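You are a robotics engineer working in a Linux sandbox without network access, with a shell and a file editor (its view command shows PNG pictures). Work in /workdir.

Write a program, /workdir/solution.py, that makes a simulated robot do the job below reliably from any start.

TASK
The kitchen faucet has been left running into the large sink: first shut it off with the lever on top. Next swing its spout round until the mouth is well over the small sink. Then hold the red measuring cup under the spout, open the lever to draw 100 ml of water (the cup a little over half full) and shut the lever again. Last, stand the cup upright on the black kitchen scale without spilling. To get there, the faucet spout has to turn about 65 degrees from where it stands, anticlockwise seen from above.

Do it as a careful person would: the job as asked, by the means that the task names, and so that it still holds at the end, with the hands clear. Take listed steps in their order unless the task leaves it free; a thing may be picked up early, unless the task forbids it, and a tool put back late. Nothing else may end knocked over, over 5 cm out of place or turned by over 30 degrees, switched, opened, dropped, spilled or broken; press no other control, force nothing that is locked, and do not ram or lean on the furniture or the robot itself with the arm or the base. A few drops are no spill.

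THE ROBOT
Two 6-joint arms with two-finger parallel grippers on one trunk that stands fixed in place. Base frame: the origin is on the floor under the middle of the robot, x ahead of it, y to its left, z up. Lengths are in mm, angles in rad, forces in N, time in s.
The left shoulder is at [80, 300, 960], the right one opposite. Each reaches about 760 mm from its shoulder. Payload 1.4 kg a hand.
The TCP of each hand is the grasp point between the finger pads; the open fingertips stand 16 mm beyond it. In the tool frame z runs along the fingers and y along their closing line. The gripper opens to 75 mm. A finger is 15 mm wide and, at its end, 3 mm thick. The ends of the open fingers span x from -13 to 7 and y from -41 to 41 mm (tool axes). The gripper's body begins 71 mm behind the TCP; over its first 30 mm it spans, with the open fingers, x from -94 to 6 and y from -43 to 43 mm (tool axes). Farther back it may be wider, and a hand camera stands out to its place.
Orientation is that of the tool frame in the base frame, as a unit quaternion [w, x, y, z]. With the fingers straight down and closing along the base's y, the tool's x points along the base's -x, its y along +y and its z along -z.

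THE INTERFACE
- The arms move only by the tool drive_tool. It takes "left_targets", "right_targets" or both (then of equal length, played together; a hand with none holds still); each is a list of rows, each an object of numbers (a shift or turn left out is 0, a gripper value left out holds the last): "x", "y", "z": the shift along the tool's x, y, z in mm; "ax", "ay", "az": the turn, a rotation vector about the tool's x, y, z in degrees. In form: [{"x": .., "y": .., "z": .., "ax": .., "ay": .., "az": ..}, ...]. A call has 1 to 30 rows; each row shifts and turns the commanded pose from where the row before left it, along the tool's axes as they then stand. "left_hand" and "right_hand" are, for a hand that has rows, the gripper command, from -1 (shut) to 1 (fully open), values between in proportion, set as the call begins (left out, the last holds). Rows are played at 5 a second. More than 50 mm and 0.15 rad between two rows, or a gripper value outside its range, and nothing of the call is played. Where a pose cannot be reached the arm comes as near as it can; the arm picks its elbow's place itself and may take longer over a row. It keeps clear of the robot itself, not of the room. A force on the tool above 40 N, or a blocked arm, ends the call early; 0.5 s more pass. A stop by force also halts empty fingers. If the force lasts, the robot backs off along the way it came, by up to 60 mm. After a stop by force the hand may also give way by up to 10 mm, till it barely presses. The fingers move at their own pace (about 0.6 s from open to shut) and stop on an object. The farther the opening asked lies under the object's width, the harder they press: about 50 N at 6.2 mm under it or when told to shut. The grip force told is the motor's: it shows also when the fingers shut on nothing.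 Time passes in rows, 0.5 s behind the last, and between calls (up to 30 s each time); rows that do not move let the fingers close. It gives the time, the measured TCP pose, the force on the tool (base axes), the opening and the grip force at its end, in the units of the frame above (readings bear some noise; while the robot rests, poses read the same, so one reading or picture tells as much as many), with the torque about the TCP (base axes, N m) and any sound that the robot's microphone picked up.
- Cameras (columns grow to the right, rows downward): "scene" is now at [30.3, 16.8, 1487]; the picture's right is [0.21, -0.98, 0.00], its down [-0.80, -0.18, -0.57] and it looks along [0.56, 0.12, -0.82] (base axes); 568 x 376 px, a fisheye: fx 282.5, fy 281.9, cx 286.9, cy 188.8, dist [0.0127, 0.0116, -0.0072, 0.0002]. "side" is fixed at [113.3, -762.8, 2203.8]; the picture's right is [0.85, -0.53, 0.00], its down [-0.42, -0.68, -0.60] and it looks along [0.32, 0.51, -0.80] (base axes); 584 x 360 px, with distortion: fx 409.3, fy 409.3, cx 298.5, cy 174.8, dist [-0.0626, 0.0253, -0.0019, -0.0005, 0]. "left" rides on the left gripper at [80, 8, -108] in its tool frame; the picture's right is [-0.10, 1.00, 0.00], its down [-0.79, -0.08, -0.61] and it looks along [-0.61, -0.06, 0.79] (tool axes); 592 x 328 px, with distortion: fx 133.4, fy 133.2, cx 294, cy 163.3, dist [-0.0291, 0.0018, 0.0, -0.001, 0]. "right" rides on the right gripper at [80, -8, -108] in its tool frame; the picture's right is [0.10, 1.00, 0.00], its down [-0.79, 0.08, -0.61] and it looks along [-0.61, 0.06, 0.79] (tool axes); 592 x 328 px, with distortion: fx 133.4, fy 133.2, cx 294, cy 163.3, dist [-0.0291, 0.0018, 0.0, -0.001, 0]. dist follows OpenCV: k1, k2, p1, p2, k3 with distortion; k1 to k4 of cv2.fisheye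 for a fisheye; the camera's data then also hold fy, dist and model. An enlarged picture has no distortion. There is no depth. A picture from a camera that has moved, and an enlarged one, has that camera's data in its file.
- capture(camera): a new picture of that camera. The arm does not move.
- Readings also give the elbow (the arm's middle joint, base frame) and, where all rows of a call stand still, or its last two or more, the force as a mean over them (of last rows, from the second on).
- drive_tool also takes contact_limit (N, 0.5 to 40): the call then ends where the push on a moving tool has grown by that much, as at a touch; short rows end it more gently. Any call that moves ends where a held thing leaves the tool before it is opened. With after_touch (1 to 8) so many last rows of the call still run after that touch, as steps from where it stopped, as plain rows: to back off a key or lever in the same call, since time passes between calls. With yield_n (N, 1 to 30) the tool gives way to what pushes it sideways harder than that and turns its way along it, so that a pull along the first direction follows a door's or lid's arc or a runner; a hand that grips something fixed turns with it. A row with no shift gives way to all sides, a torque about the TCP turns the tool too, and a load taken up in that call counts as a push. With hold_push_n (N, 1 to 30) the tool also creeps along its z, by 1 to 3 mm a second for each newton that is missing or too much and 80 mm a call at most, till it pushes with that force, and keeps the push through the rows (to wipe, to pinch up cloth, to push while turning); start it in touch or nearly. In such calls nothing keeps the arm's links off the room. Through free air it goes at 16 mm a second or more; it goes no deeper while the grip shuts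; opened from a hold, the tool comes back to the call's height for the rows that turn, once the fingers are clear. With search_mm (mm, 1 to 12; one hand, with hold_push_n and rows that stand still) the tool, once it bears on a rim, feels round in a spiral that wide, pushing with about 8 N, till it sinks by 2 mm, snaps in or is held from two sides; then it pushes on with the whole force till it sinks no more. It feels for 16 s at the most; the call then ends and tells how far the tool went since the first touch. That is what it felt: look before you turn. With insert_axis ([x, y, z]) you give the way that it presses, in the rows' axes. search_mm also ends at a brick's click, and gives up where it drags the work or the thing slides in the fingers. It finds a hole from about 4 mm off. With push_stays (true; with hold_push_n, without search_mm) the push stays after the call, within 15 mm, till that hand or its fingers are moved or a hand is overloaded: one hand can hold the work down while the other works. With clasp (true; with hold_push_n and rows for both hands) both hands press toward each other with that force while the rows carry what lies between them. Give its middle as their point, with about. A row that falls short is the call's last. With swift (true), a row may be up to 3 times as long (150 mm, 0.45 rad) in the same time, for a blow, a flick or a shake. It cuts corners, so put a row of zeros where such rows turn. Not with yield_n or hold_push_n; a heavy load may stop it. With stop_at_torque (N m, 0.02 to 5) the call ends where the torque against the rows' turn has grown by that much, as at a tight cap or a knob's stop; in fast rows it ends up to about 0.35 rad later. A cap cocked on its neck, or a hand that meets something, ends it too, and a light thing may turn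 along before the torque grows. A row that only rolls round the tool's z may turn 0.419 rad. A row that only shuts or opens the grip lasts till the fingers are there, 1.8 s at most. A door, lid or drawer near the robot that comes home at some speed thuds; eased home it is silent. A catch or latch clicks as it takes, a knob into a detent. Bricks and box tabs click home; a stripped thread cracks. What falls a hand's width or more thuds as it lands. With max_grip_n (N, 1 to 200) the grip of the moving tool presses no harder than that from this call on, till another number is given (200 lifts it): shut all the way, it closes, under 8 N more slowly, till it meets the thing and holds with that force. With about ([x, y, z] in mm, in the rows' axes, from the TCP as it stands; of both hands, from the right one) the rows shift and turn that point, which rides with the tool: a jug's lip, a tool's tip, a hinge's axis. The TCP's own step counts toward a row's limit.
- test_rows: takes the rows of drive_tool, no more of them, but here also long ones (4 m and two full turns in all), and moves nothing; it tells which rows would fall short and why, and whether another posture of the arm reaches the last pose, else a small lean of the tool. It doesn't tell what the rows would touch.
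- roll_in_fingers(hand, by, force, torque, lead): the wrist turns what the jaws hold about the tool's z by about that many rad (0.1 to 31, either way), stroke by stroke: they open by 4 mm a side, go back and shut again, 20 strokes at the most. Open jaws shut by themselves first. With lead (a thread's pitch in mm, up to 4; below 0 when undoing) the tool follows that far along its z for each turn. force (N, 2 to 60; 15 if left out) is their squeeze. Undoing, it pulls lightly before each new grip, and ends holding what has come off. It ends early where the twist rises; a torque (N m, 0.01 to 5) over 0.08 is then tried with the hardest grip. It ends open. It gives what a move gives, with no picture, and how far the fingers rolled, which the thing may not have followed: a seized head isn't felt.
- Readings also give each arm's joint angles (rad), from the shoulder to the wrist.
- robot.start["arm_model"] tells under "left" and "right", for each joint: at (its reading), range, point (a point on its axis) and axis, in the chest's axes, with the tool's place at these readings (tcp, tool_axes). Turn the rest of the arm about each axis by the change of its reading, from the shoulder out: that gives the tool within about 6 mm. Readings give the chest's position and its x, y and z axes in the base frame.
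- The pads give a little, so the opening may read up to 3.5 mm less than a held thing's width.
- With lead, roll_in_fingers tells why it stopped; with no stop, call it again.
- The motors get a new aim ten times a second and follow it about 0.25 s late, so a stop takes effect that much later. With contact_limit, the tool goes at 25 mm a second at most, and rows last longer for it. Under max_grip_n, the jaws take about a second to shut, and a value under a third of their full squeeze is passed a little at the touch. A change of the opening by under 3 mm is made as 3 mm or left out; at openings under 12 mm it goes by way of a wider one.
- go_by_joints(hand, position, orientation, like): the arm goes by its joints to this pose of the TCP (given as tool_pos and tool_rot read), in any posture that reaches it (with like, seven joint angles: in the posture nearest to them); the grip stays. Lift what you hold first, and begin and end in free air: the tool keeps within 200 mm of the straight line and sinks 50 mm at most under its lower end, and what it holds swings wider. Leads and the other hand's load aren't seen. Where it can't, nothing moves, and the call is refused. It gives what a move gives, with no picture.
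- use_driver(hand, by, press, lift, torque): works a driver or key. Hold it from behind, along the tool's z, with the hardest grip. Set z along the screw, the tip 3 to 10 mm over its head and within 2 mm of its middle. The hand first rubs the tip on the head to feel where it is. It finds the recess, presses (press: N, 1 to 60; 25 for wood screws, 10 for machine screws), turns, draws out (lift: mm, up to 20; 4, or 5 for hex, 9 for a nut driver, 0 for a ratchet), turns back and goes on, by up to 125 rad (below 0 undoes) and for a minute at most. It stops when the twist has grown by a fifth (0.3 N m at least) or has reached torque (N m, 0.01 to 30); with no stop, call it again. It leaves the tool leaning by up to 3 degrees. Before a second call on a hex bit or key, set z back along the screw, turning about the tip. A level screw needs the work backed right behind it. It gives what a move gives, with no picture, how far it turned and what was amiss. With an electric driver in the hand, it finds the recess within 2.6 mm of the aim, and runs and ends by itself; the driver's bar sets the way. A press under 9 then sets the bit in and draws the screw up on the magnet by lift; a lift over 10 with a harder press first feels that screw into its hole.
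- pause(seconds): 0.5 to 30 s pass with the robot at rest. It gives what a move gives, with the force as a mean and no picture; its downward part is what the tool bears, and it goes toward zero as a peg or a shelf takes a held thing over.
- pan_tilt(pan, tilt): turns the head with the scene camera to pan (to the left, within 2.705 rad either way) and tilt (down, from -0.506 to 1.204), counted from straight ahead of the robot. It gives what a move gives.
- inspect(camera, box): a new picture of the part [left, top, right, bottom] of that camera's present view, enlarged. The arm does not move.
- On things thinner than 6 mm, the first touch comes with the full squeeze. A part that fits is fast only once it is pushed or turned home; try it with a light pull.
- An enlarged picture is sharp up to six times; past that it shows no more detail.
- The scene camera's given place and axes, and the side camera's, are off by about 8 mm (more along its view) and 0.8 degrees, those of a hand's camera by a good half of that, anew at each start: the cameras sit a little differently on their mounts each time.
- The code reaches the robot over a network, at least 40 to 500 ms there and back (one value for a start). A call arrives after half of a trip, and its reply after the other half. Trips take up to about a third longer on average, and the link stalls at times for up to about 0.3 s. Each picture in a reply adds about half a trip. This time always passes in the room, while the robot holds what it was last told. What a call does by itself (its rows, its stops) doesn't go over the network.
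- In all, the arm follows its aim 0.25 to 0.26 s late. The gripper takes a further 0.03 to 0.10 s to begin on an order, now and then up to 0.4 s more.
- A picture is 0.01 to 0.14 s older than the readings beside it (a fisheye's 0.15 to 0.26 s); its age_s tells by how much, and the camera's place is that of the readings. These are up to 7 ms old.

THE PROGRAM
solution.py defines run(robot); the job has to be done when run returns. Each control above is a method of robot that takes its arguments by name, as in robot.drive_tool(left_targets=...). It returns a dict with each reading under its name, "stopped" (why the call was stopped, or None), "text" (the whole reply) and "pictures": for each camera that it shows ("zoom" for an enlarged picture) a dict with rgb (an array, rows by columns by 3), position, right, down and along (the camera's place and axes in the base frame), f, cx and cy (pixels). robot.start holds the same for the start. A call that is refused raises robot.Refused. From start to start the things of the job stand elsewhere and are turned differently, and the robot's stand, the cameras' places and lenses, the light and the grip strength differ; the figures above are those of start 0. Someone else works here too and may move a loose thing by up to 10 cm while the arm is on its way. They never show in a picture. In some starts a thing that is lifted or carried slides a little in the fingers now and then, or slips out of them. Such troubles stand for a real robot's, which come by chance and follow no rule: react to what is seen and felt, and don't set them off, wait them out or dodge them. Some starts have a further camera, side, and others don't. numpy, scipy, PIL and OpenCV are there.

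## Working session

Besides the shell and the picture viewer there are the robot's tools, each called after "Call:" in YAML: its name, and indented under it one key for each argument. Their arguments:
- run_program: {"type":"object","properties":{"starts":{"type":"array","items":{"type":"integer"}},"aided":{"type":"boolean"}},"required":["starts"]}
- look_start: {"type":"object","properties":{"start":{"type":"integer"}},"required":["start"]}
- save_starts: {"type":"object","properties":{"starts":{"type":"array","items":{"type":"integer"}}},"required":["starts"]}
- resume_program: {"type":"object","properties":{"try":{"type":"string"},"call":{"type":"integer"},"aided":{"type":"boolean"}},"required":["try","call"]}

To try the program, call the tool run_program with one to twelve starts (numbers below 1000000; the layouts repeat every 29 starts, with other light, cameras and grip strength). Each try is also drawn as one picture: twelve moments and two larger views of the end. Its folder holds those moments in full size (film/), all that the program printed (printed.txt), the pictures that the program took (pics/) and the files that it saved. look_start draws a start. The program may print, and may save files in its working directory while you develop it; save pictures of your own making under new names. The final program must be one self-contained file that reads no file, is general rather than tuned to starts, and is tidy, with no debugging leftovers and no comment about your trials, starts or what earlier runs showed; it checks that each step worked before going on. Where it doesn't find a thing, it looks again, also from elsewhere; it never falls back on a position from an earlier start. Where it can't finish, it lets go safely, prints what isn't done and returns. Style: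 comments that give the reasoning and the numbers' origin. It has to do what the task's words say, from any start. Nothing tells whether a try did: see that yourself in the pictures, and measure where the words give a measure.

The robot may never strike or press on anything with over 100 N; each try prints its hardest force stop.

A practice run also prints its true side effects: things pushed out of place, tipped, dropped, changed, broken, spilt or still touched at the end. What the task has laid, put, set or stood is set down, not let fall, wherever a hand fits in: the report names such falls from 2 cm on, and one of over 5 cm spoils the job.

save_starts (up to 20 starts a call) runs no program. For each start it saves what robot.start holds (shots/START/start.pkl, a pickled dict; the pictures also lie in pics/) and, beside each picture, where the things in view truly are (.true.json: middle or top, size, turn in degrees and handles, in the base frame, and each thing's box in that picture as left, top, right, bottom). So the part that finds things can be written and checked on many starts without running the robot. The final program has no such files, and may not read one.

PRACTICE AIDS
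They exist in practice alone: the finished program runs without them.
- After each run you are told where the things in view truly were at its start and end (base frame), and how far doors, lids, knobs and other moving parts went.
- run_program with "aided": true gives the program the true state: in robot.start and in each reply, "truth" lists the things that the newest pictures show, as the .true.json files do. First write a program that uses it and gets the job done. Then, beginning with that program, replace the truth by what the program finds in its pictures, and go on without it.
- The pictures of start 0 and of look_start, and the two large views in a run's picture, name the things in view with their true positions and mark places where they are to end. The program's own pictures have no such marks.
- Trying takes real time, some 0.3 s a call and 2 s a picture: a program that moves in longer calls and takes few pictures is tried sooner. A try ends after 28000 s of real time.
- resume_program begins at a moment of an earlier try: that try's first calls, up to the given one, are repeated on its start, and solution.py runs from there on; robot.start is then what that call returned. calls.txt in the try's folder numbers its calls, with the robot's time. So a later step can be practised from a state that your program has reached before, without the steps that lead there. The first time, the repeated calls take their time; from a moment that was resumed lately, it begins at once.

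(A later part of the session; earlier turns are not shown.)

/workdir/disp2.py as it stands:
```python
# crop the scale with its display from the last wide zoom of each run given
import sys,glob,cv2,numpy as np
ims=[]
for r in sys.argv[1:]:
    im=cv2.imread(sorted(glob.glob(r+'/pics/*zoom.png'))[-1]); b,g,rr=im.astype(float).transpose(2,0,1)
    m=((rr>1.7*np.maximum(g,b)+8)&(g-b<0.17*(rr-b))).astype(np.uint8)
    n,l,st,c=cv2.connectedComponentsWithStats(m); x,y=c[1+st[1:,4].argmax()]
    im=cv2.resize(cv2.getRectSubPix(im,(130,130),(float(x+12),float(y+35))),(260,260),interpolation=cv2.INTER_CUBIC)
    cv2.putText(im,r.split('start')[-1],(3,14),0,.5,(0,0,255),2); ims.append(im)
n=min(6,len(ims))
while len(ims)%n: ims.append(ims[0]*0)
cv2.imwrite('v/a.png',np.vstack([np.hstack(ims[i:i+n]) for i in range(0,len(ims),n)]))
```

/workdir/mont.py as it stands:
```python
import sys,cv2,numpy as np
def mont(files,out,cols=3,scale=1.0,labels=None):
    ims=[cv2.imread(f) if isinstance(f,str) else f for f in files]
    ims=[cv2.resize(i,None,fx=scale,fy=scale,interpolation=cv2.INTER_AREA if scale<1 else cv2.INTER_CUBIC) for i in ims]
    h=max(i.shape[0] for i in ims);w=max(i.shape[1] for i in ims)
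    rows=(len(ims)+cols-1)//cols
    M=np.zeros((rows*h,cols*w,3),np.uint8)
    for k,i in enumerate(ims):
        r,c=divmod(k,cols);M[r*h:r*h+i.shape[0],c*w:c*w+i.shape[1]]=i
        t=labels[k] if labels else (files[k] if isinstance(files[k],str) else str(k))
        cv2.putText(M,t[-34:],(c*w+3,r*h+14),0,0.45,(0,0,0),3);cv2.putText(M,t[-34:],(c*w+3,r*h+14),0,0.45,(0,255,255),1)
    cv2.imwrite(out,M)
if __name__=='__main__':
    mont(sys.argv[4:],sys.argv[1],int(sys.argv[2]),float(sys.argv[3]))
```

```bash
cd /workdir && cat src/p5_job.py
```

```text
# ---------------------------------------------------------------------------------- the faucet

class Faucet:
    """The left hand's work: the lever and the spout."""

    # The hand waits above the faucet. It goes down to the lever in the lever's own plane, because
    # its camera hangs as low as the spout.
    LOOKOUT, ABOVE = hand([-220, 115, 285], -30, 8), hand([-170, 0, 290], 0, 0)
    HALF_OPEN = 0.3    # 49 mm between the fingers
    SHUT = 1.5         # the lever counts as shut below this; water starts at about 3 degrees

    def __init__(self, arm, head):
        self.arm, self.head = arm, head
        self.grip = None    # while the lever is held: its angle and the hand's pose at the pinch
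        # The soft arm lets the held lever trail its aim by some 2 degrees each way.
        self.aim = self.shut_aim = 0.0    # the last aim, and the one that shuts the lever
        self.open_aim = 8.3               # gives about 20 ml a second
        self.spout = None

    def see_lever(self):
        for aside in (0, -25, -45):
            self.arm.move(self.LOOKOUT.moved(aside * Y), by_joints=True)
            self.arm.sight()
            angle = find_lever(self.arm.sight(lever_point(10, 25), 55)[1])
            if angle is not None and not self.arm.blind:
                return angle
        raise Trouble("the lever isn't found")

    def pinch(self, angle):
        """Take the rod by its sides, 10 mm from the tip. Tells whether it is held."""
        # The fingers point a little upward, which keeps the wrist low and in reach.
        goals = [hand(lever_point(angle, 10), 0, pitch) for pitch in (-12, -16, -20)]
        goal = next((goal for goal in goals if self.arm.room(goal) > 15), goals[-1])
        self.arm.move(self.ABOVE, by_joints=True, grip=self.HALF_OPEN)
        self.arm.sight()
        self.arm.way_out = BACK_AND_UP
        self.arm.place(goal.moved(-45 * X), within=6)
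        self.arm.place(goal, within=2.5)
        self.arm.grip(-1)
        if not 10 < self.arm.opening() < 22:    # the rod is 15 mm thick there
            self.arm.grip(self.HALF_OPEN)
            self.arm.retreat()
            return False
        self.grip, self.aim, self.shut_aim = (angle, self.arm.pose()), angle, 2.0
        return True

    def angle(self):
        """The held lever's angle, from how far the hand has gone round its pivot."""
        then, now = ((pose.p - LEVER_PIVOT)[[2, 0]] for pose in (self.grip[1], self.arm.pose()))
        return self.grip[0] + bearing(now) - bearing(then)

    def drive(self, aims):
        """Take the held lever through these angles, a row each. Tells whether it went through."""
        angle, pose = self.grip
        places = [LEVER_PIVOT + turn((aim - angle) * Y) @ (pose.p - LEVER_PIVOT) for aim in aims]
        try:
            self.arm.follow([self.arm.joints(self.arm.as_read(Pose(p, pose.R))) for p in places],
                            touching=True)
        except Bump:
            self.aim = self.angle()
            return False
        self.aim = aims[-1]
        return True

    def shut(self):
        """Shut the held lever, feeling for its stop in small steps. Turning it reads 8 to 15 N
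        along x; there the stretched arm is stiff, and each degree past the stop adds up to 10 N."""
        if self.aim > self.shut_aim:
            rows = int((self.aim - self.shut_aim) / 2) + 1
            self.drive(np.linspace(self.aim, self.shut_aim, rows + 1)[1:])
        for _ in range(14):
            near = self.angle() < 3
            if self.aim < -9 or self.arm.force()[0] > (18 if near else 30):
                break
            if not self.drive([self.aim - 0.8]) and near:
                break
        self.shut_aim = self.aim

    def let_go(self):
        """Shut the lever if it is held, and take the hand away."""
        if self.grip:
            if self.aim > self.shut_aim or self.angle() > self.SHUT:
                self.shut()
            self.arm.ways[:] = 0    # with no lead left, the hand doesn't jump as it opens
            self.arm.play([self.arm.led(self.arm.joints(self.arm.reading()))])
            self.arm.grip(self.HALF_OPEN)
            self.grip = None
        self.arm.retreat()

    def shut_off(self):
        """Shut the lever till it is seen to be shut with the hand away."""
        for _ in range(4):
            self.let_go()
            angle = self.see_lever()
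            if angle < self.SHUT:
                return
            self.pinch(angle)
        raise Trouble("the lever doesn't stay shut")

    def take_hold(self):
        """Pinch the shut lever and learn the aim that presses it on its stop."""
        for _ in range(3):
            if self.grip:
                return
            if self.pinch(0):
                return self.shut()
            self.shut_off()
        raise Trouble("the lever can't be gripped")

    def draw(self, rows):
        """Open the lever for so many rows and shut it, in one call, which no network stretches."""
        shares = np.r_[0.2, 0.4, 0.6, 0.8, np.ones(rows), 0.62, 0.3, 0.1, 0]
        aims = self.shut_aim + shares * (self.open_aim - self.shut_aim)
        if not self.drive(aims) or self.angle() > self.SHUT:
            self.shut()
        self.arm.link.call("pause", seconds=2)    # for the last drips

    def see_spout(self):
        for radius in (330, 450):
            self.spout = find_spout(self.head.look(np.array([-150, -50, 130]), radius))
            if self.spout is not None:
                return self.spout
            self.let_go()
            self.arm.move(self.arm.waiting_pose(), by_joints=True)
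        raise Trouble("the spout isn't found")

    def swing_spout(self):
        """Bring the spout to point at the small basin's middle."""
        target = bearing(-SMALL_BASIN) + 1.5
        for _ in range(4):
            if self.see_spout() > target - 4:
                return
            self.let_go()
            self.push_spout(self.spout, target)
        raise Trouble("the spout doesn't stay over the small sink")

    def push_spout(self, start, target):
        """Push the spout's tube round with the side of the shut fingers."""
        arm = self.arm

        def beside(angle):
            point = spout_point(angle, 195, 150)
            return hand(point, min(-10, arm.straight(point) + 8), 25)

        def above(angle):
            return hand(spout_point(angle, 200, 235), -10, 8)

        # The tube's radius and the fingertips keep the TCP 12 degrees behind the spout.
        first, last = start - 21, target - 12
        arm.move(self.LOOKOUT, above(first), by_joints=True, grip=-1)
        arm.sight()
        arm.way_out = BACK_AND_UP
        arm.place(beside(first), within=6)
        aim = max(last - 5, first)
        arm.move(*[beside(a) for a in np.linspace(first, aim, 8)[1:]], pace=18, touching=True)
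        for _ in range(5):
            arm.sight()
            short = last - bearing(-arm.pose().p)
            if short < 1:
                break
            aim += min(short, 8)
            arm.move(beside(aim), pace=10, touching=True)
        reached = bearing(-arm.pose().p)
        arm.move(beside(reached - 10), above(reached - 14), pace=30)
        arm.way_out = ()
        arm.move(self.LOOKOUT, by_joints=True)


# ------------------------------------------------------------------------------------- the cup

class Cup:
    """The right hand's work with the cup."""

    # The cup is taken from the side, 56 mm above its foot. With the fingers pointing 26 degrees
    # down, the camera under the hand stays 17 mm above the counter.
    GRIP_HEIGHT, GRIP_PITCH = 56, 26
    CARRY_HEIGHT = 95    # of the cup's foot: above the other things on the counter

    def __init__(self, arm, head):
        self.arm, self.head = arm, head
        self.held = None        # while the cup is held: its pose in tool axes
        self.taken = None       # that pose as it was picked up
        self.home = None        # where that was, and the hand's yaw then
        self.bias = Pose()      # from the outline's fit in the hand camera to that pose
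        self.unloaded = None    # the arm's droop without the cup
        self.water = 0          # in ml; None till it has been measured anew
        self.scale, self.clutter = None, np.zeros((0, 3))

    def looks(self):
        """Views of the counter beside the sinks: from the head, with the arm in several places in
        case it hides something, and then from the empty hand."""
        for yaw, aside in ((0, 0), (-35, -130), (40, 260)):
            self.arm.move(self.arm.waiting_pose(yaw, aside))
            yield self.head.look(np.array([-200, -650, 0]), 480)
        for y in () if self.held else (-520, -700):
            self.arm.move(hand([-430, y, 200], 0, 45), by_joints=True)
            yield self.arm.sight(np.array([-220, y, 0]), 230)[1]

    def search(self):
        """Find the scale, other things on the counter and, unless it is held, the standing cup,
        whose pose is given."""
        scale = None
        for view in self.looks():
            scale = scale or find_scale(view) or self.scale and find_scale(view, self.scale)
            if not scale:
                continue
            self.scale, self.clutter = scale, find_clutter(view)
            cup = find_cup(view, SCALE_SIZE[2])
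            if not cup or (np.abs(scale.inverse()(cup.p)) > SCALE_SIZE / 2 - 10)[:2].any():
                cup = find_cup(view)
            if cup or self.held:
                return cup
        raise Trouble("the red cup isn't found standing" if scale else "the scale isn't found")

    def is_far(self, foot):
        """Whether a cup at foot is near or past the 708 mm that the arm reaches with that grip."""
        return np.linalg.norm((self.arm.link.kitchen(foot) - self.arm.base)[:2]) > 690

    def approach(self, foot, yaw, far):
        """The hand's poses on the way to a cup at foot. At the second, the fingertips are still
        12 mm above its rim; from there on the steps are short, as each is made without seeing."""
        # The fingertips of a flatter hand at the rim reach 40 mm farther; its camera clears by 9.
        height, pitch, short = (71, 15, 5) if far else (self.GRIP_HEIGHT, self.GRIP_PITCH, 0)
        return [hand(foot + (height + up) * Z - (short + back) * heading(yaw), yaw, pitch)
                for back, up in ((115, 80), (50, 48), (45, 22), (27, 5), (0, 0))]

    def choose_yaw(self, foot):
        """From which way the hand goes to a cup at foot: in reach, clear of other things, and
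        otherwise straight from the shoulder."""
        straight, far = self.arm.straight(foot), self.is_far(foot)
        slab = np.zeros((0, 3))
        if self.scale and foot[2] < SCALE_SIZE[2] / 2:
            slab = self.scale(grid(np.r_[-1:1.1:0.1], np.r_[-1:1.1:0.1], [0]) * SCALE_SIZE / 2)

        def cost(yaw):
            def overlap(points, ahead, behind, half_width):
                x, y, _ = ((points - foot) @ turn(yaw * Z)).T
                gap = np.maximum(np.maximum(x - ahead, -behind - x), np.abs(y) - half_width)
                return np.max(20 - gap, initial=0)

            # The hand is 110 mm wide; only its camera, 130 mm behind the TCP, hangs as low as the
            # scale. Touching weighs more than turning, and a joint near its limit most.
            touch = overlap(self.clutter, 16, 260, 55) + overlap(slab, -115, 220, 22)
            strain = max(0, 6 - self.arm.room(*self.approach(foot, yaw, far)))
            return abs(yaw - straight) + 4 * touch + 30 * strain

        return min(straight + np.r_[-60:61:5], key=cost)

    def reach_for(self, cup, yaw, far):
        """Bring the open fingers round the cup, looking at it before each step. Gives its pose, or
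        None where it has been moved or is lost from sight."""
        self.arm.move(self.approach(cup.p, yaw, far)[0], by_joints=True, grip=1)
        # A moved cup may stand beside or behind a finger, so only upward is sure to be free.
        self.arm.way_out = (0, 65), (60, 110)
        for stage, leeway in ((1, 30), (2, 15), (3, 10), (4, 8), (4, 8), (4, 5), (4, 5)):
            seen = track_cup(self.arm.sight()[0], cup)
            if not seen or cup.distance(seen)[0] > leeway:    # more than looks differ from there
                break
            cup, goal = seen, self.approach(seen.p, yaw, far)[stage]
            # At full stretch the hand may stay 7 mm short: its tips still pass the cup's axis.
            off = np.abs(goal.inverse()(self.arm.pose().p))
            if stage == 4 and (off < (3, 3, 7 if far else 3)).all():
                self.arm.way_out = BACK_AND_UP
                return cup
            self.arm.move(goal, pace=20)
            self.arm.settle(goal, 2)
        self.arm.retreat()
        return None

    def grasp(self, cup, yaw):
        """Shut the fingers on the standing cup. Tells whether they met it."""
        self.unloaded = self.arm.droop.copy()
        self.arm.grip(-1, max_grip_n=20)    # thin plastic; 20 N carry it full
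        if not 54 < self.arm.opening() < 69:    # it is 61 to 65 mm wide there
            self.arm.grip(1)
            self.arm.retreat()
            return False
        # As it still stands, the cup is known to be upright: that corrects later looks at it.
        wide = self.arm.sight()[0]
        self.held = self.arm.pose().inverse() @ (track_cup(wide, cup) or cup)
        self.taken, self.home = self.held, (cup.p, yaw)
        if not is_on_scale(cup):    # there its mirror image would spoil the outline
            self.bias = self.see_held().inverse() @ self.held
        return True

    def draw_nearer(self, foot, yaw):
        """Stand the held cup 80 mm back along the hand's way. It stays just clear of the counter,
        because the hold by its rim is weak."""
        way = [self.carrying(foot + 10 * Z - back * heading(yaw), yaw) for back in (8, 80)]
        self.arm.move(*way, pace=12)
        self.check()
        self.set_down(foot - 80 * heading(yaw), yaw)

    def pick_up(self):
        for _ in range(5):
            cup = self.search()
            yaw, far = self.choose_yaw(cup.p), self.is_far(cup.p)
            cup = self.reach_for(cup, yaw, far)
            if not cup or not self.grasp(cup, yaw):
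                continue
            if far:
                self.draw_nearer(cup.p, yaw)
                continue
            raised = self.carrying(cup.p + 45 * Z, yaw)
            self.arm.move(raised, self.short_of(cup.p, yaw, 55), pace=25)
            self.arm.way_out = ()
            return self.check()
        raise Trouble("the cup can't be gripped")

    def is_held(self):
        if self.held and self.arm.opening() < 45:    # the fingers go on shutting once it is gone
            self.held = self.water = None
        return bool(self.held)

    def see_held(self):
        """The held cup's pose in tool axes, as its outline gives it."""
        if not self.is_held():
            raise Trouble("the cup has slipped out of the hand")
        for half in ([150, 83], [230, 128]):
            view = self.arm.view(self.held(35 * Z), half)
            blobs = red_blobs(view, dim=0)    # the fingers shade its rim
            cup = match_cup(view, blobs, self.held, PINCHED)
            if cup:
                return cup
        raise Trouble("the cup isn't seen in the hand")

    def check(self):
        """See that the cup is still held, and how it now sits in the fingers."""
        self.held = self.see_held() @ self.bias

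    def has_slid(self):
        """Whether the cup has slid so far that it may leave the pads or the hand hide its mouth."""
        ends = grid([0], [0], [0, CUP_HEIGHT])
        return (np.linalg.norm(self.held(ends) - self.taken(ends), axis=1).max() > 15
                or self.held.distance(self.taken)[1] > 12)

    def carrying(self, foot, yaw):
        """The hand's pose that holds the cup upright with its foot at a point. A cup that has
        turned in the fingers is left leaning, if the camera would else sink as low as its foot."""
        R = hand(foot, yaw, self.GRIP_PITCH).R
        R = Rotation.align_vectors([Z], [R @ self.held.R[:, 2]])[0].as_matrix() @ R
        for _ in range(20):
            if (R @ (self.arm.mount.p - self.held.p))[2] < 26:    # the camera is a 20 mm cube
                R = turn(heading(yaw + 90)) @ R
        return Pose(foot - R @ self.held.p, R)

    def short_of(self, foot, yaw, back):
        """The hand's pose that has the cup at carrying height, so far back from a point."""
        return self.carrying([*foot[:2], self.CARRY_HEIGHT] - back * heading(yaw), yaw)

    def way_under(self, spout):
        """The hand's poses above the sink, before the spout and under it."""
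        nozzle = spout_point(spout, NOZZLE_RADIUS, 0)
        yaw = self.arm.straight(nozzle)
        # A flatter hand reaches farther; the cup then leans 12 degrees or more, which half a cup
        # bears. The gripper's body tops the TCP by 108 mm, so the TCP goes 14 mm down into the
        # sink: the body then passes under the nozzle, wherever the cup sits in the fingers.
        for pitch, short in ((14, 0), (12, 3), (10, 6), (8, 10), (6, 14)):
            under = hand(nozzle - short * heading(yaw) - 14 * Z, yaw, pitch)
            under = under.moved(-(under.R @ self.held(CUP_HEIGHT * Z)) * [1, 1, 0])
            if self.arm.room(under) > 8:
                break
        return (self.carrying(nozzle - 100 * heading(yaw) + 70 * Z, yaw),
                under.moved(12 * Z - 42 * heading(yaw)), under)

    def hold_under(self, spout):
        self.arm.move(self.way_under(spout)[0], pace=35)
        self.check()
        self.arm.sight()
        self.arm.way_out = (42, 12), (90, 140)    # between the nozzle and the sink's front wall
        self.arm.move(*self.way_under(spout)[1:], pace=25)
        self.check()
        self.arm.settle(self.way_under(spout)[2], 4)    # from inside the sink too few tiles show

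    def pour_off(self, spout):
        """Tip the cup slowly over the small sink till it keeps about half of what is wanted."""
        upright = self.way_under(spout)[0]
        self.arm.move(upright, pace=35)
        self.check()
        self.arm.sight()
        self.water = None
        self.arm.move(upright @ Pose(R=turn(-75 * Z)), pace=12)
        self.arm.link.call("pause", seconds=3)
        self.arm.move(upright, pace=25)

    def measure(self):
        """Hold the cup where the head sees into it past the fingers, and note the water in it. It
        stays unknown where the hand hides it."""
        self.arm.retreat()
        place = self.arm.link.kitchen.inverse()([310, -100, 1030])
        for pitch in (self.GRIP_PITCH, self.GRIP_PITCH - 9):    # a flatter hand hides less
            self.arm.move(hand(place, 100, pitch), pace=35)
            self.check()
            cup = self.arm.pose() @ self.held
            view = self.head.look(cup(40 * Z), 70)
            parts = red_blobs(view)    # a finger may cut the cup in two
            if parts:
                cup, misfit = fit_cup(view, np.concatenate(parts), cup, (20, 20, 20, 2, 2, 0))
                level = find_level(view, cup)
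                if misfit < 1.2 and level is not None:
                    self.water = volume(level)
                    return

    def set_down(self, foot, yaw):
        """From just above, lower the cup till it stands, let go and draw the hand back."""
        arm = self.arm
        # Without the lead for its weight, and aimed 6 mm too low, the cup bears with about 1 N.
        arm.droop = self.unloaded
        for depth in (6, 12, 18):
            arm.move(self.carrying(foot - depth * Z, yaw), pace=5, touching=True)
            arm.sight()
            if (arm.pose() @ self.held)(CUP)[:, 2].min() < foot[2] + 3:
                break
        arm.grip(1)
        self.held = None
        arm.retreat()

    def hover(self, foot, yaw):
        """Bring the cup 18 mm above a point. Gives the hand camera's view from there."""
        self.arm.move(self.short_of(foot, yaw, 70), pace=35)
        self.check()
        self.arm.sight()
        self.arm.way_out = BACK_AND_UP
        self.arm.move(self.carrying(foot + 50 * Z, yaw), pace=25)
        self.check()
        view = self.arm.place(self.carrying(foot + 18 * Z, yaw), within=4, pace=15)[0]
        self.check()
        return view

    def put_back(self):
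        """Stand a held cup where it was picked up."""
        if self.is_held():
            self.hover(*self.home)
            self.set_down(*self.home)

    def put_on_scale(self):
        """Stand the cup on the middle of the pan, and see from the head that it does."""
        for _ in range(4):
            if not self.is_held():
                self.pick_up()
            pan = self.scale(PAN)
            yaw = self.choose_yaw(pan)
            seen = find_scale(self.hover(pan, yaw), self.scale)
            if seen and np.linalg.norm(seen(PAN) - pan) < 25:    # else someone has moved the scale
                self.set_down(pan, yaw)
            self.arm.retreat()
            cup = self.search()
            if not self.held and is_on_scale(cup) and cup.distance(self.scale)[0] < 50:
                return
        raise Trouble("the cup doesn't come to stand on the scale")


# ------------------------------------------------------------------------------------- the job

WANTED = 100    # ml


def get_ready(link, head, arms):
    """Raise the arms, find the kitchen and calibrate the hand cameras."""
    for arm in arms:
        # Hanging fingers are lifted above the counter before they swing forward.
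        start = arm.pose()
        if start.p[2] < COUNTER_HEIGHT + 70:
            arm.move(start.moved((COUNTER_HEIGHT + 80 - start.p[2]) * Z))
        arm.move(arm.waiting_pose(), by_joints=True, grip=1)
    for pan in (0, 0.45, -0.45, 0.9, -0.9):
        head.face(pan, 0.75)
        kitchen = find_kitchen(link.capture("scene"))
        if kitchen:
            break
    else:
        raise Trouble("the sink isn't found")
    link.kitchen = kitchen
    for arm in arms:
        for yaw in (25, 45, -20):
            if arm.calibrate():
                break
            arm.move(arm.waiting_pose(yaw), by_joints=True)


def gauge(cup):
    """The ml in the cup. It is picked up if need be, and anew where it has slid in the fingers."""
    for _ in range(3):
        if not cup.is_held():
            cup.pick_up()
        if cup.water is None:
            cup.measure()
        if cup.water is not None and not cup.has_slid():
            return cup.water
        cup.put_back()
    raise Trouble("the water in the cup can't be seen")


def fill(faucet, cup):
    """Draw the water in short pulses and come up to 100 ml from below. What a pulse brings tells
    how long the next is to be."""
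    per_row, dry = 7.0, 0    # ml a row, taken on the high side till it has been measured
    for _ in range(12):
        water = gauge(cup)
        if WANTED - 5 <= water <= WANTED + 10:
            return
        faucet.swing_spout()
        if water > WANTED:
            cup.pour_off(faucet.spout)
            continue
        # The flow varies by 15 in 100, so only a small rest is drawn in full. The lever's ways up
        # and down let through as much as a row and a half.
        missing = WANTED - water
        rows = int(np.clip(round(max(0.7 * missing, min(missing, 25)) / per_row - 1.5), 1, 20))
        cup.hold_under(faucet.spout)
        faucet.take_hold()
        cup.water = None
        faucet.draw(rows)
        per_row = max(gauge(cup) - water, 0) / (rows + 1.5)
        print(f"the cup holds {cup.water:.0f} ml")
        dry += per_row < 0.5
        if dry == 3:
            raise Trouble("no water comes into the cup")
        if not 2.5 < per_row < 6:
            change = np.clip((4.5 - per_row) / 1.4, -2, 2)    # a degree adds 1.4 ml a row
            faucet.open_aim = min(faucet.open_aim + change, 14)
            per_row = max(per_row + 1.4 * change, 5)
    raise Trouble("the water doesn't come to 100 ml")


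def serve(faucet, cup):
    """Fill the cup, leave the faucet as it is to stay and stand the cup on the scale."""
    fill(faucet, cup)
    faucet.swing_spout()
    faucet.shut_off()
    faucet.arm.move(faucet.arm.waiting_pose(), by_joints=True)
    cup.put_on_scale()


def succeeds(*actions):
    """Do each action, whatever became of those before it. Tells whether all went well."""
    well = True
    for action in actions:
        try:
            action()
        except Exception as trouble:    # of whatever kind: the hands must still get to let go
            print(f"trouble: {trouble!r}")
            well = False
    return well


def run(robot):
    link = Link(robot)
    head, left, right = Head(link), Arm(link, "left"), Arm(link, "right")
    faucet, cup = Faucet(left, head), Cup(right, head)
    steps = [("find the sink", lambda: get_ready(link, head, (left, right))),
             ("shut the faucet off", faucet.shut_off),
             ("swing the spout over the small sink", faucet.swing_spout),
             ("draw 100 ml and stand the cup on the scale", lambda: serve(faucet, cup))]
    for done, (_, step) in enumerate(steps):
        # Each step begins by looking how things stand, so it can be tried again.
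        for _ in range(4):
            if succeeds(step):
                break
            succeeds(faucet.let_go, right.retreat)
        else:
            succeeds(cup.put_back)
            print("not done:", "; ".join(name for name, _ in steps[done:]))
            return
    print(f"done: the cup stands on the scale with about {cup.water:.0f} ml")
```

```bash
cd /workdir && python3 disp2.py $(ls -d runs/034* | grep -v start202) && cp v/a.png v/d34.png && P=runs/034_start202/pics && python3 mont.py v/b.png 3 0.8 $P/079_zoom.png $P/081_right.png $P/082_zoom.png $P/097_right.png $P/099_right.png $P/100_zoom.png; sed -n 70,110p runs/034_start202/calls.txt | cut -c1-200
```

```text
70 75.6 s capture
71 75.8 s inspect
72 78.9 s drive_tool
73 81.3 s drive_tool
74 81.4 s capture
75 81.6 s inspect
76 84.8 s drive_tool
77 84.9 s capture
78 85.1 s inspect
79 88.0 s drive_tool
80 90.5 s drive_tool
81 90.6 s capture
82 90.8 s inspect
83 93.9 s drive_tool
84 94.0 s capture
85 94.1 s inspect
86 94.7 s capture
87 94.9 s inspect
88 97.9 s drive_tool
89 100.3 s drive_tool
90 100.4 s capture
91 100.6 s inspect
92 103.7 s drive_tool
93 103.8 s capture
94 104.0 s inspect
95 107.3 s drive_tool
96 109.7 s drive_tool
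97 109.8 s capture
98 110.0 s inspect
99 113.2 s drive_tool
100 113.3 s capture
101 113.5 s inspect
102 116.6 s drive_tool
103 118.8 s drive_tool
104 118.9 s capture
105 119.1 s inspect
106 122.1 s drive_tool
107 122.2 s capture
108 122.4 s inspect
109 125.6 s drive_tool
110 128.1 s drive_tool
```

View /workdir/v/d34.png

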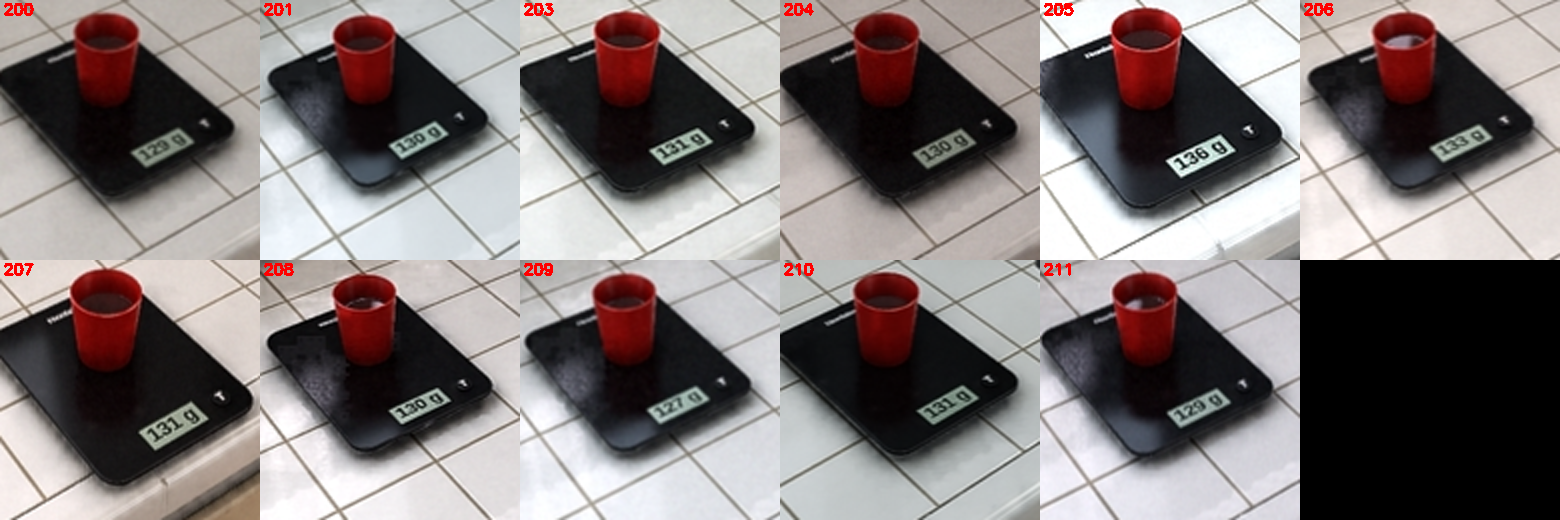

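View /workdir/v/b.png

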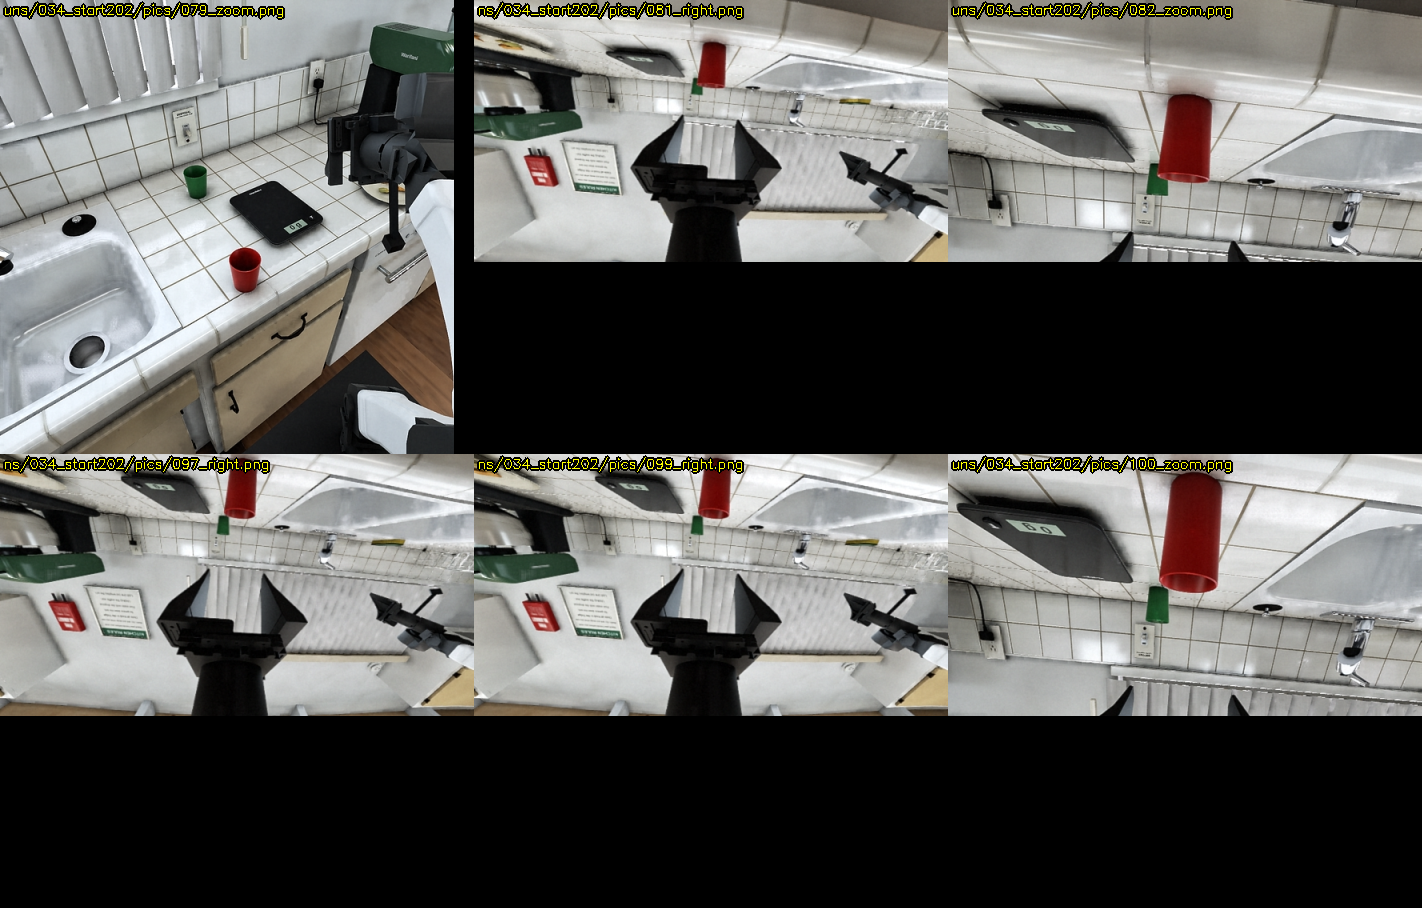

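```bash
cd /workdir && cat src/p3_finders.py
```

```text
# ------------------------------------------------------------------------- finding things

RING = heading(np.r_[0:360:10])
COUNTER = np.r_[-455:WALL_X:4], np.r_[-1150:100:4]    # x and y of a plan of the counter

# The cup is a cone's stump (outline measured in pictures); its own frame starts at its foot.
CUP_HEIGHT, CUP_FOOT, CUP_RIM = 78.5, 25, 32.5
CUP = np.concatenate([RING * CUP_FOOT, RING * CUP_RIM + CUP_HEIGHT * Z])
# How far the cup may be off a guess, in mm along and in degrees about x, y and z:
STANDING, UPRIGHT = (200, 200, 0, 0, 0, 0), (50, 50, 2, 0, 0, 0)
PINCHED = (15, 15, 15, 0, 15, 0)    # in tool axes: between the pads it can only turn about y

# The scale is a black slab. In its own frame x runs from the display to the pan's far end.
SCALE_SIZE = np.array([220, 170, 18])
PAN = np.array([18, 0, 18])


def patches(mask, weights):
    """The mask's six weightiest patches, the weightiest first; specks are left out."""
    count, labels = cv2.connectedComponents(
        cv2.morphologyEx(mask.astype(np.uint8), cv2.MORPH_OPEN, disc(1)))
    order = 1 + np.argsort(-np.bincount(labels.ravel(), weights.ravel(), count)[1:])[:6]
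    return [patch for k in order if (patch := labels == k).sum() > 30]


def red_blobs(view, dim=0.36):
    """The pixels of each patch of the cup's red, the reddest first. Parts under a share dim of a
    patch's brightness are left out: the cup's mirror image in the scale has up to 0.3."""
    r, g, b = np.moveaxis(view.rgb.astype(np.float32), -1, 0)
    # The floor's wood is reddish too, but has much more green than blue.
    red = (r > 1.7 * np.maximum(g, b) + 8) & (g - b < 0.17 * (r - b))
    return [np.argwhere(part)[:, ::-1] for patch in patches(red, r ** 2)
            for part in patches(patch & (r > dim * np.percentile(r[patch], 90)), r ** 2)[:1]]


def fit_cup(view, pixels, guess, doubt):
    """The cup's pose whose outline fits the pixels, and the usual misfit in mm. Outlines are
    compared by how far they reach in each direction."""
    ways = heading(np.r_[0:360:5])[:, :2].T
    extent = (cv2.convexHull(pixels.astype(np.int32))[:, 0] @ ways).max(0) + 0.5

    def posed(c):
        c = c * doubt
        return guess.moved(c[:3], c[3:])

    def misses(c):
        cup = posed(c)
        over = ((view.project(cup(CUP)) @ ways).max(0) - extent) / view.scale(cup.p)
        # Where less is seen than expected, a finger may be in the way: that counts little.
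        return np.r_[np.where(over > 0, np.sqrt(np.log1p(over ** 2)), over), c]

    fit = least_squares(misses, np.zeros(6), loss="soft_l1")
    return posed(fit.x), np.mean(np.abs(fit.fun[:-6]))


def find_cup(view, floor=0):
    """The pose of the cup if it shows standing at this height, else None."""
    places = grid(COUNTER[0][::3], COUNTER[1][::3], [floor + CUP_HEIGHT / 2])
    places = places[view.sees(places)]
    for pixels in red_blobs(view) if len(places) else []:
        # The first guess is the place that shows nearest to the patch and at about its size.
        radius = np.sqrt(len(pixels) / np.pi)
        off = np.linalg.norm(view.project(places) - pixels.mean(0), axis=1)
        middle = places[np.argmin(off + np.abs(view.scale(places) * 40 - radius))]
        cup, misfit = fit_cup(view, pixels, Pose([*middle[:2], floor]), STANDING)
        if misfit < 1.5 and np.linalg.norm(cup.p[:2] - middle[:2]) < 60:
            return cup
    return None


def match_cup(view, blobs, expected, doubt):
    """The cup's pose in a view from close by, or None. The blobs of other red things are told from
    its own by their outline and by where they show."""
    for pixels in blobs:
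        cup, misfit = fit_cup(view, pixels, expected, doubt)
        if misfit < 1.5 and expected.distance(cup)[0] < 150:    # the cup fits within 0.3 to 1 mm
            return cup
    return None


def is_on_scale(cup):
    return cup.p[2] > SCALE_SIZE[2] / 2


def track_cup(view, last):
    """The pose of the cup in a hand camera's view, if it stands near where it was seen last."""
    blobs, expected = red_blobs(view), Pose([*last.p[:2], SCALE_SIZE[2] * is_on_scale(last)])
    if is_on_scale(last):
        # From low down, the mirror image is as bright as the cup's foot, so it is cut off there.
        down = view.project(expected.p - Z) - view.project(expected.p)
        foot = (view.project(expected(CUP)) @ down).max()
        blobs = [part for blob in blobs if len(part := blob[blob @ down < foot]) > 30]
    return match_cup(view, blobs, expected, UPRIGHT)


def darkness(view):
    """An image that is 1 on black things and 0 on the white counter, sink and wall."""
    white = np.percentile(view.grey, 80)
    return np.clip((0.62 - view.grey / white) / 0.2, 0, 1)


def coloured(view):
    """A mask of the things with a strong colour."""
    mask = np.ptp(view.rgb, axis=-1) > 0.45 * view.rgb.max(-1) + 5
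    return cv2.morphologyEx(mask.astype(np.uint8), cv2.MORPH_OPEN, disc(3)) > 0


def find_scale(view, last=None):
    """The pose of the scale if it shows, else None. Given where it was seen last, it is looked for
    only near there, and its far half is enough."""
    dark = (darkness(view) - 0.5) * ~coloured(view)    # what a cup hides counts neither way
    # A spot lies under the scale if it is dark both at the counter's and at the pan's height.
    spots = grid(*COUNTER, [0])
    plan = np.min([view.values(dark, spots + z * Z) for z in (2, 16)], 0)
    plan = plan.reshape(len(COUNTER[0]), -1).astype(np.float32)
    around = np.r_[-172:173:4]
    best, yaws, allowed = (0.55, None), np.r_[0:360:5], True    # a perfect match scores 1
    if last:
        best, yaws = (0.3, None), bearing(last.R[:, 0]) + np.r_[-30:31:5]
        allowed = np.linalg.norm(spots - last.p, axis=1) < 130
    for yaw in yaws:
        x, y, _ = (grid(around, around, [0]) @ turn(yaw * Z)).T
        outside = np.maximum(np.abs(x) - SCALE_SIZE[0] / 2, np.abs(y) - SCALE_SIZE[1] / 2)
        inner, outer = (outside > -30) & (outside <= 0), (outside > 0) & (outside < 20)
        display = (np.abs(x + 82) < 12) & (np.abs(y) < 28)
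        pattern = inner / inner.sum() - outer / outer.sum() - 0.1 * display / display.sum()
        scores = allowed * cv2.filter2D(plan, -1, pattern.reshape(len(around), -1),
                                        borderType=cv2.BORDER_CONSTANT).ravel()
        if scores.max() > best[0]:
            best = scores.max(), Pose(spots[scores.argmax()], turn(yaw * Z))
    return best[1]


def find_clutter(view):
    """Points of the counter on which coloured things other than red ones stand."""
    others = coloured(view) & (view.rgb[..., 0] < 1.3 * view.rgb[..., 1])
    plan = grid(COUNTER[0][::2], COUNTER[1][::2], [0])
    return plan[view.values(others, plan + 3 * Z) * view.values(others, plan + 25 * Z) > 0.5]


# The spout's angle is 0 when it points away from the wall and grows towards the small sink.
def spout_point(angle, radius, height):
    return -radius * heading(angle) + height * Z


NOZZLE_RADIUS, NOZZLE_HEIGHT = 230, 108


def find_spout(view):
    """The spout's angle, told by its black nozzle and the black button above it, or None."""
    dark, angles = darkness(view), np.r_[-45:80:0.5]
    nozzle = spout_point(0, NOZZLE_RADIUS, NOZZLE_HEIGHT) + RING * 10
    beside = spout_point(0, NOZZLE_RADIUS, NOZZLE_HEIGHT - 12) + RING[9:28] * 24
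    button = grid(np.r_[-220:-189:6], [-4, 0, 4], [171])
    parts = [np.array([view.values(dark, part @ turn(a * Z).T).mean() for a in angles])
             for part in (nozzle, beside, button)]
    scores = parts[0] - parts[1] + 0.5 * parts[2]
    return angles[scores.argmax()] if scores.max() > 0.6 else None


FINGERTIPS = np.array([[4, -39.25, 16], [4, 39.25, 16]])    # their points, open, in tool axes


def find_fingertips(view):
    """The pixels of the two open fingers' points against a light ground, or None. The view's pose
    is in tool axes; the fingers enter the picture from below."""
    black = cv2.morphologyEx((darkness(view) > 0.9).astype(np.uint8), cv2.MORPH_OPEN, disc(1))
    labels = cv2.connectedComponents(black)[1]
    tips = []
    for tip in FINGERTIPS:
        pixel, scale = view.project(tip), view.scale(tip)
        blob = np.argwhere(black)[:, ::-1]
        near = blob[np.linalg.norm(blob - pixel - [0, 15 * scale], axis=1) < 15 * scale]
        if len(near) == 0:
            return None
        blob = np.argwhere(labels == np.bincount(labels[near[:, 1], near[:, 0]]).argmax())[:, ::-1]
        blob = blob[np.abs(blob[:, 0] - pixel[0]) < 20 * scale]
        tips.append(blob[blob[:, 1] <= blob[:, 1].min() + 1].mean(0) - [0, 1])
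    return np.array(tips)


# The lever is a rod that turns about y; at 0 it is shut. Its tip and its slope when shut:
LEVER_PIVOT, LEVER_TIP, LEVER_SLOPE = np.array([10, 0, 140]), np.array([-94.2, 0, 55.5]), 17.5


def lever_point(angle, from_tip):
    """The point on the rod's axis that lies so far from its tip."""
    return LEVER_PIVOT + turn(angle * Y) @ (LEVER_TIP + from_tip * turn(LEVER_SLOPE * Y) @ X)


def find_lever(view):
    """The lever's angle in a view from the side, or None. Its chrome mirrors the wall, so it is
    told by the edges and streaks that run along it and by the rim of its end face."""
    smooth = cv2.GaussianBlur(view.log, (0, 0), 1)

    def contrast(points, across):
        one, other = (view.values(smooth, points + side * across) for side in (0.7, -0.7))
        return np.minimum(np.abs(one - other), 0.12).mean() / 0.12

    angles, from_tip, scores = np.r_[-6:36:0.25], np.r_[6:56:2.0][:, None], []
    for angle in angles:
        tip, rod = lever_point(angle, 0), turn((angle + LEVER_SLOPE) * Y)
        across = np.cross(rod[:, 0], tip - view.pose.p)
        across /= np.linalg.norm(across)
        axis, radius = tip + from_tip * rod[:, 0], 7 + 0.04 * from_tip
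        inside, edges, outside = (
            contrast(axis + np.array(shares)[:, None, None] * radius * across, across)
            for shares in (np.r_[-0.8:0.81:0.1], (-0.95, 0.95), (-1.7, -1.5, -1.3, 1.3, 1.5, 1.7)))
        spokes = RING[:, [2, 0, 1]] @ rod.T
        scores.append(inside + edges - 2 * outside + contrast(tip + 6.8 * spokes, spokes))
    return angles[np.argmax(scores)] if max(scores) > 1 else None


CUP_WALL, CUP_BOTTOM = 1.5, 5.5    # these make the volume agree with the weight of the water


def inner_radius(height):
    return CUP_FOOT - CUP_WALL + (CUP_RIM - CUP_FOOT) * height / CUP_HEIGHT


def find_level(view, cup):
    """The water's height on the cup's axis: 0 if no water shows, None if the hand hides the mouth.
    The waterline is where the pure red of the far inner wall turns grey."""
    r, g, b = np.moveaxis(cv2.GaussianBlur(view.rgb.astype(np.float32), (0, 0), 1), -1, 0)
    opening = np.concatenate([RING * radius for radius in (12, 20, 26)]) + CUP_HEIGHT * Z
    reddish = r > 1.1 * np.maximum(g, b) + 2    # even the water is; the hand is not
    if view.values(reddish, cup(opening)).mean() < 0.45:
        return None
    greyness = np.minimum((g + b + 4) / (2 * r + 20), 0.6)
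    eye = cup.inverse()(view.pose.p)
    spokes = heading(bearing(-eye) + np.r_[-45:46:3])
    up = cup.R[2]    # in the cup's axes
    levels = np.r_[CUP_BOTTOM + 4:CUP_HEIGHT - 5:0.25][:, None]
    heights = levels - inner_radius(levels) * (spokes @ up) / up[2]

    def on_wall(rise):
        return inner_radius(heights + rise)[..., None] * spokes + (heights + rise)[..., None] * Z

    # Only what is seen through the mouth counts; the near wall hides the rest.
    low = on_wall(-4)
    mouth = low + (eye - low) * (CUP_HEIGHT - low[..., 2:]) / (eye[2] - low[..., 2:])
    seen = np.linalg.norm(mouth[..., :2], axis=-1) < inner_radius(CUP_HEIGHT) - 1.5
    below, above = ([view.values(greyness, cup(on_wall(way * d))) for d in (0.7, 1.5, 2.5, 3.5)]
                    for way in (-1, 1))
    steps = seen * (np.mean(below, 0) - np.mean(above, 0))
    # Each line down the wall names a level. Drops or a finger's edge scatter them; water doesn't.
    votes = levels[steps.argmax(0), 0][steps.max(0) > 0.2]
    agree = np.abs(votes - votes[:, None]) < 3
    if agree.sum(1).max(initial=0) < 9:
        return 0
    return np.median(votes[agree[agree.sum(1).argmax()]])


def volume(level):
    """The ml in the cup at a level."""
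    low, high = inner_radius(CUP_BOTTOM), inner_radius(level)
    return np.pi * max(level - CUP_BOTTOM, 0) * (low ** 2 + low * high + high ** 2) / 3000
```

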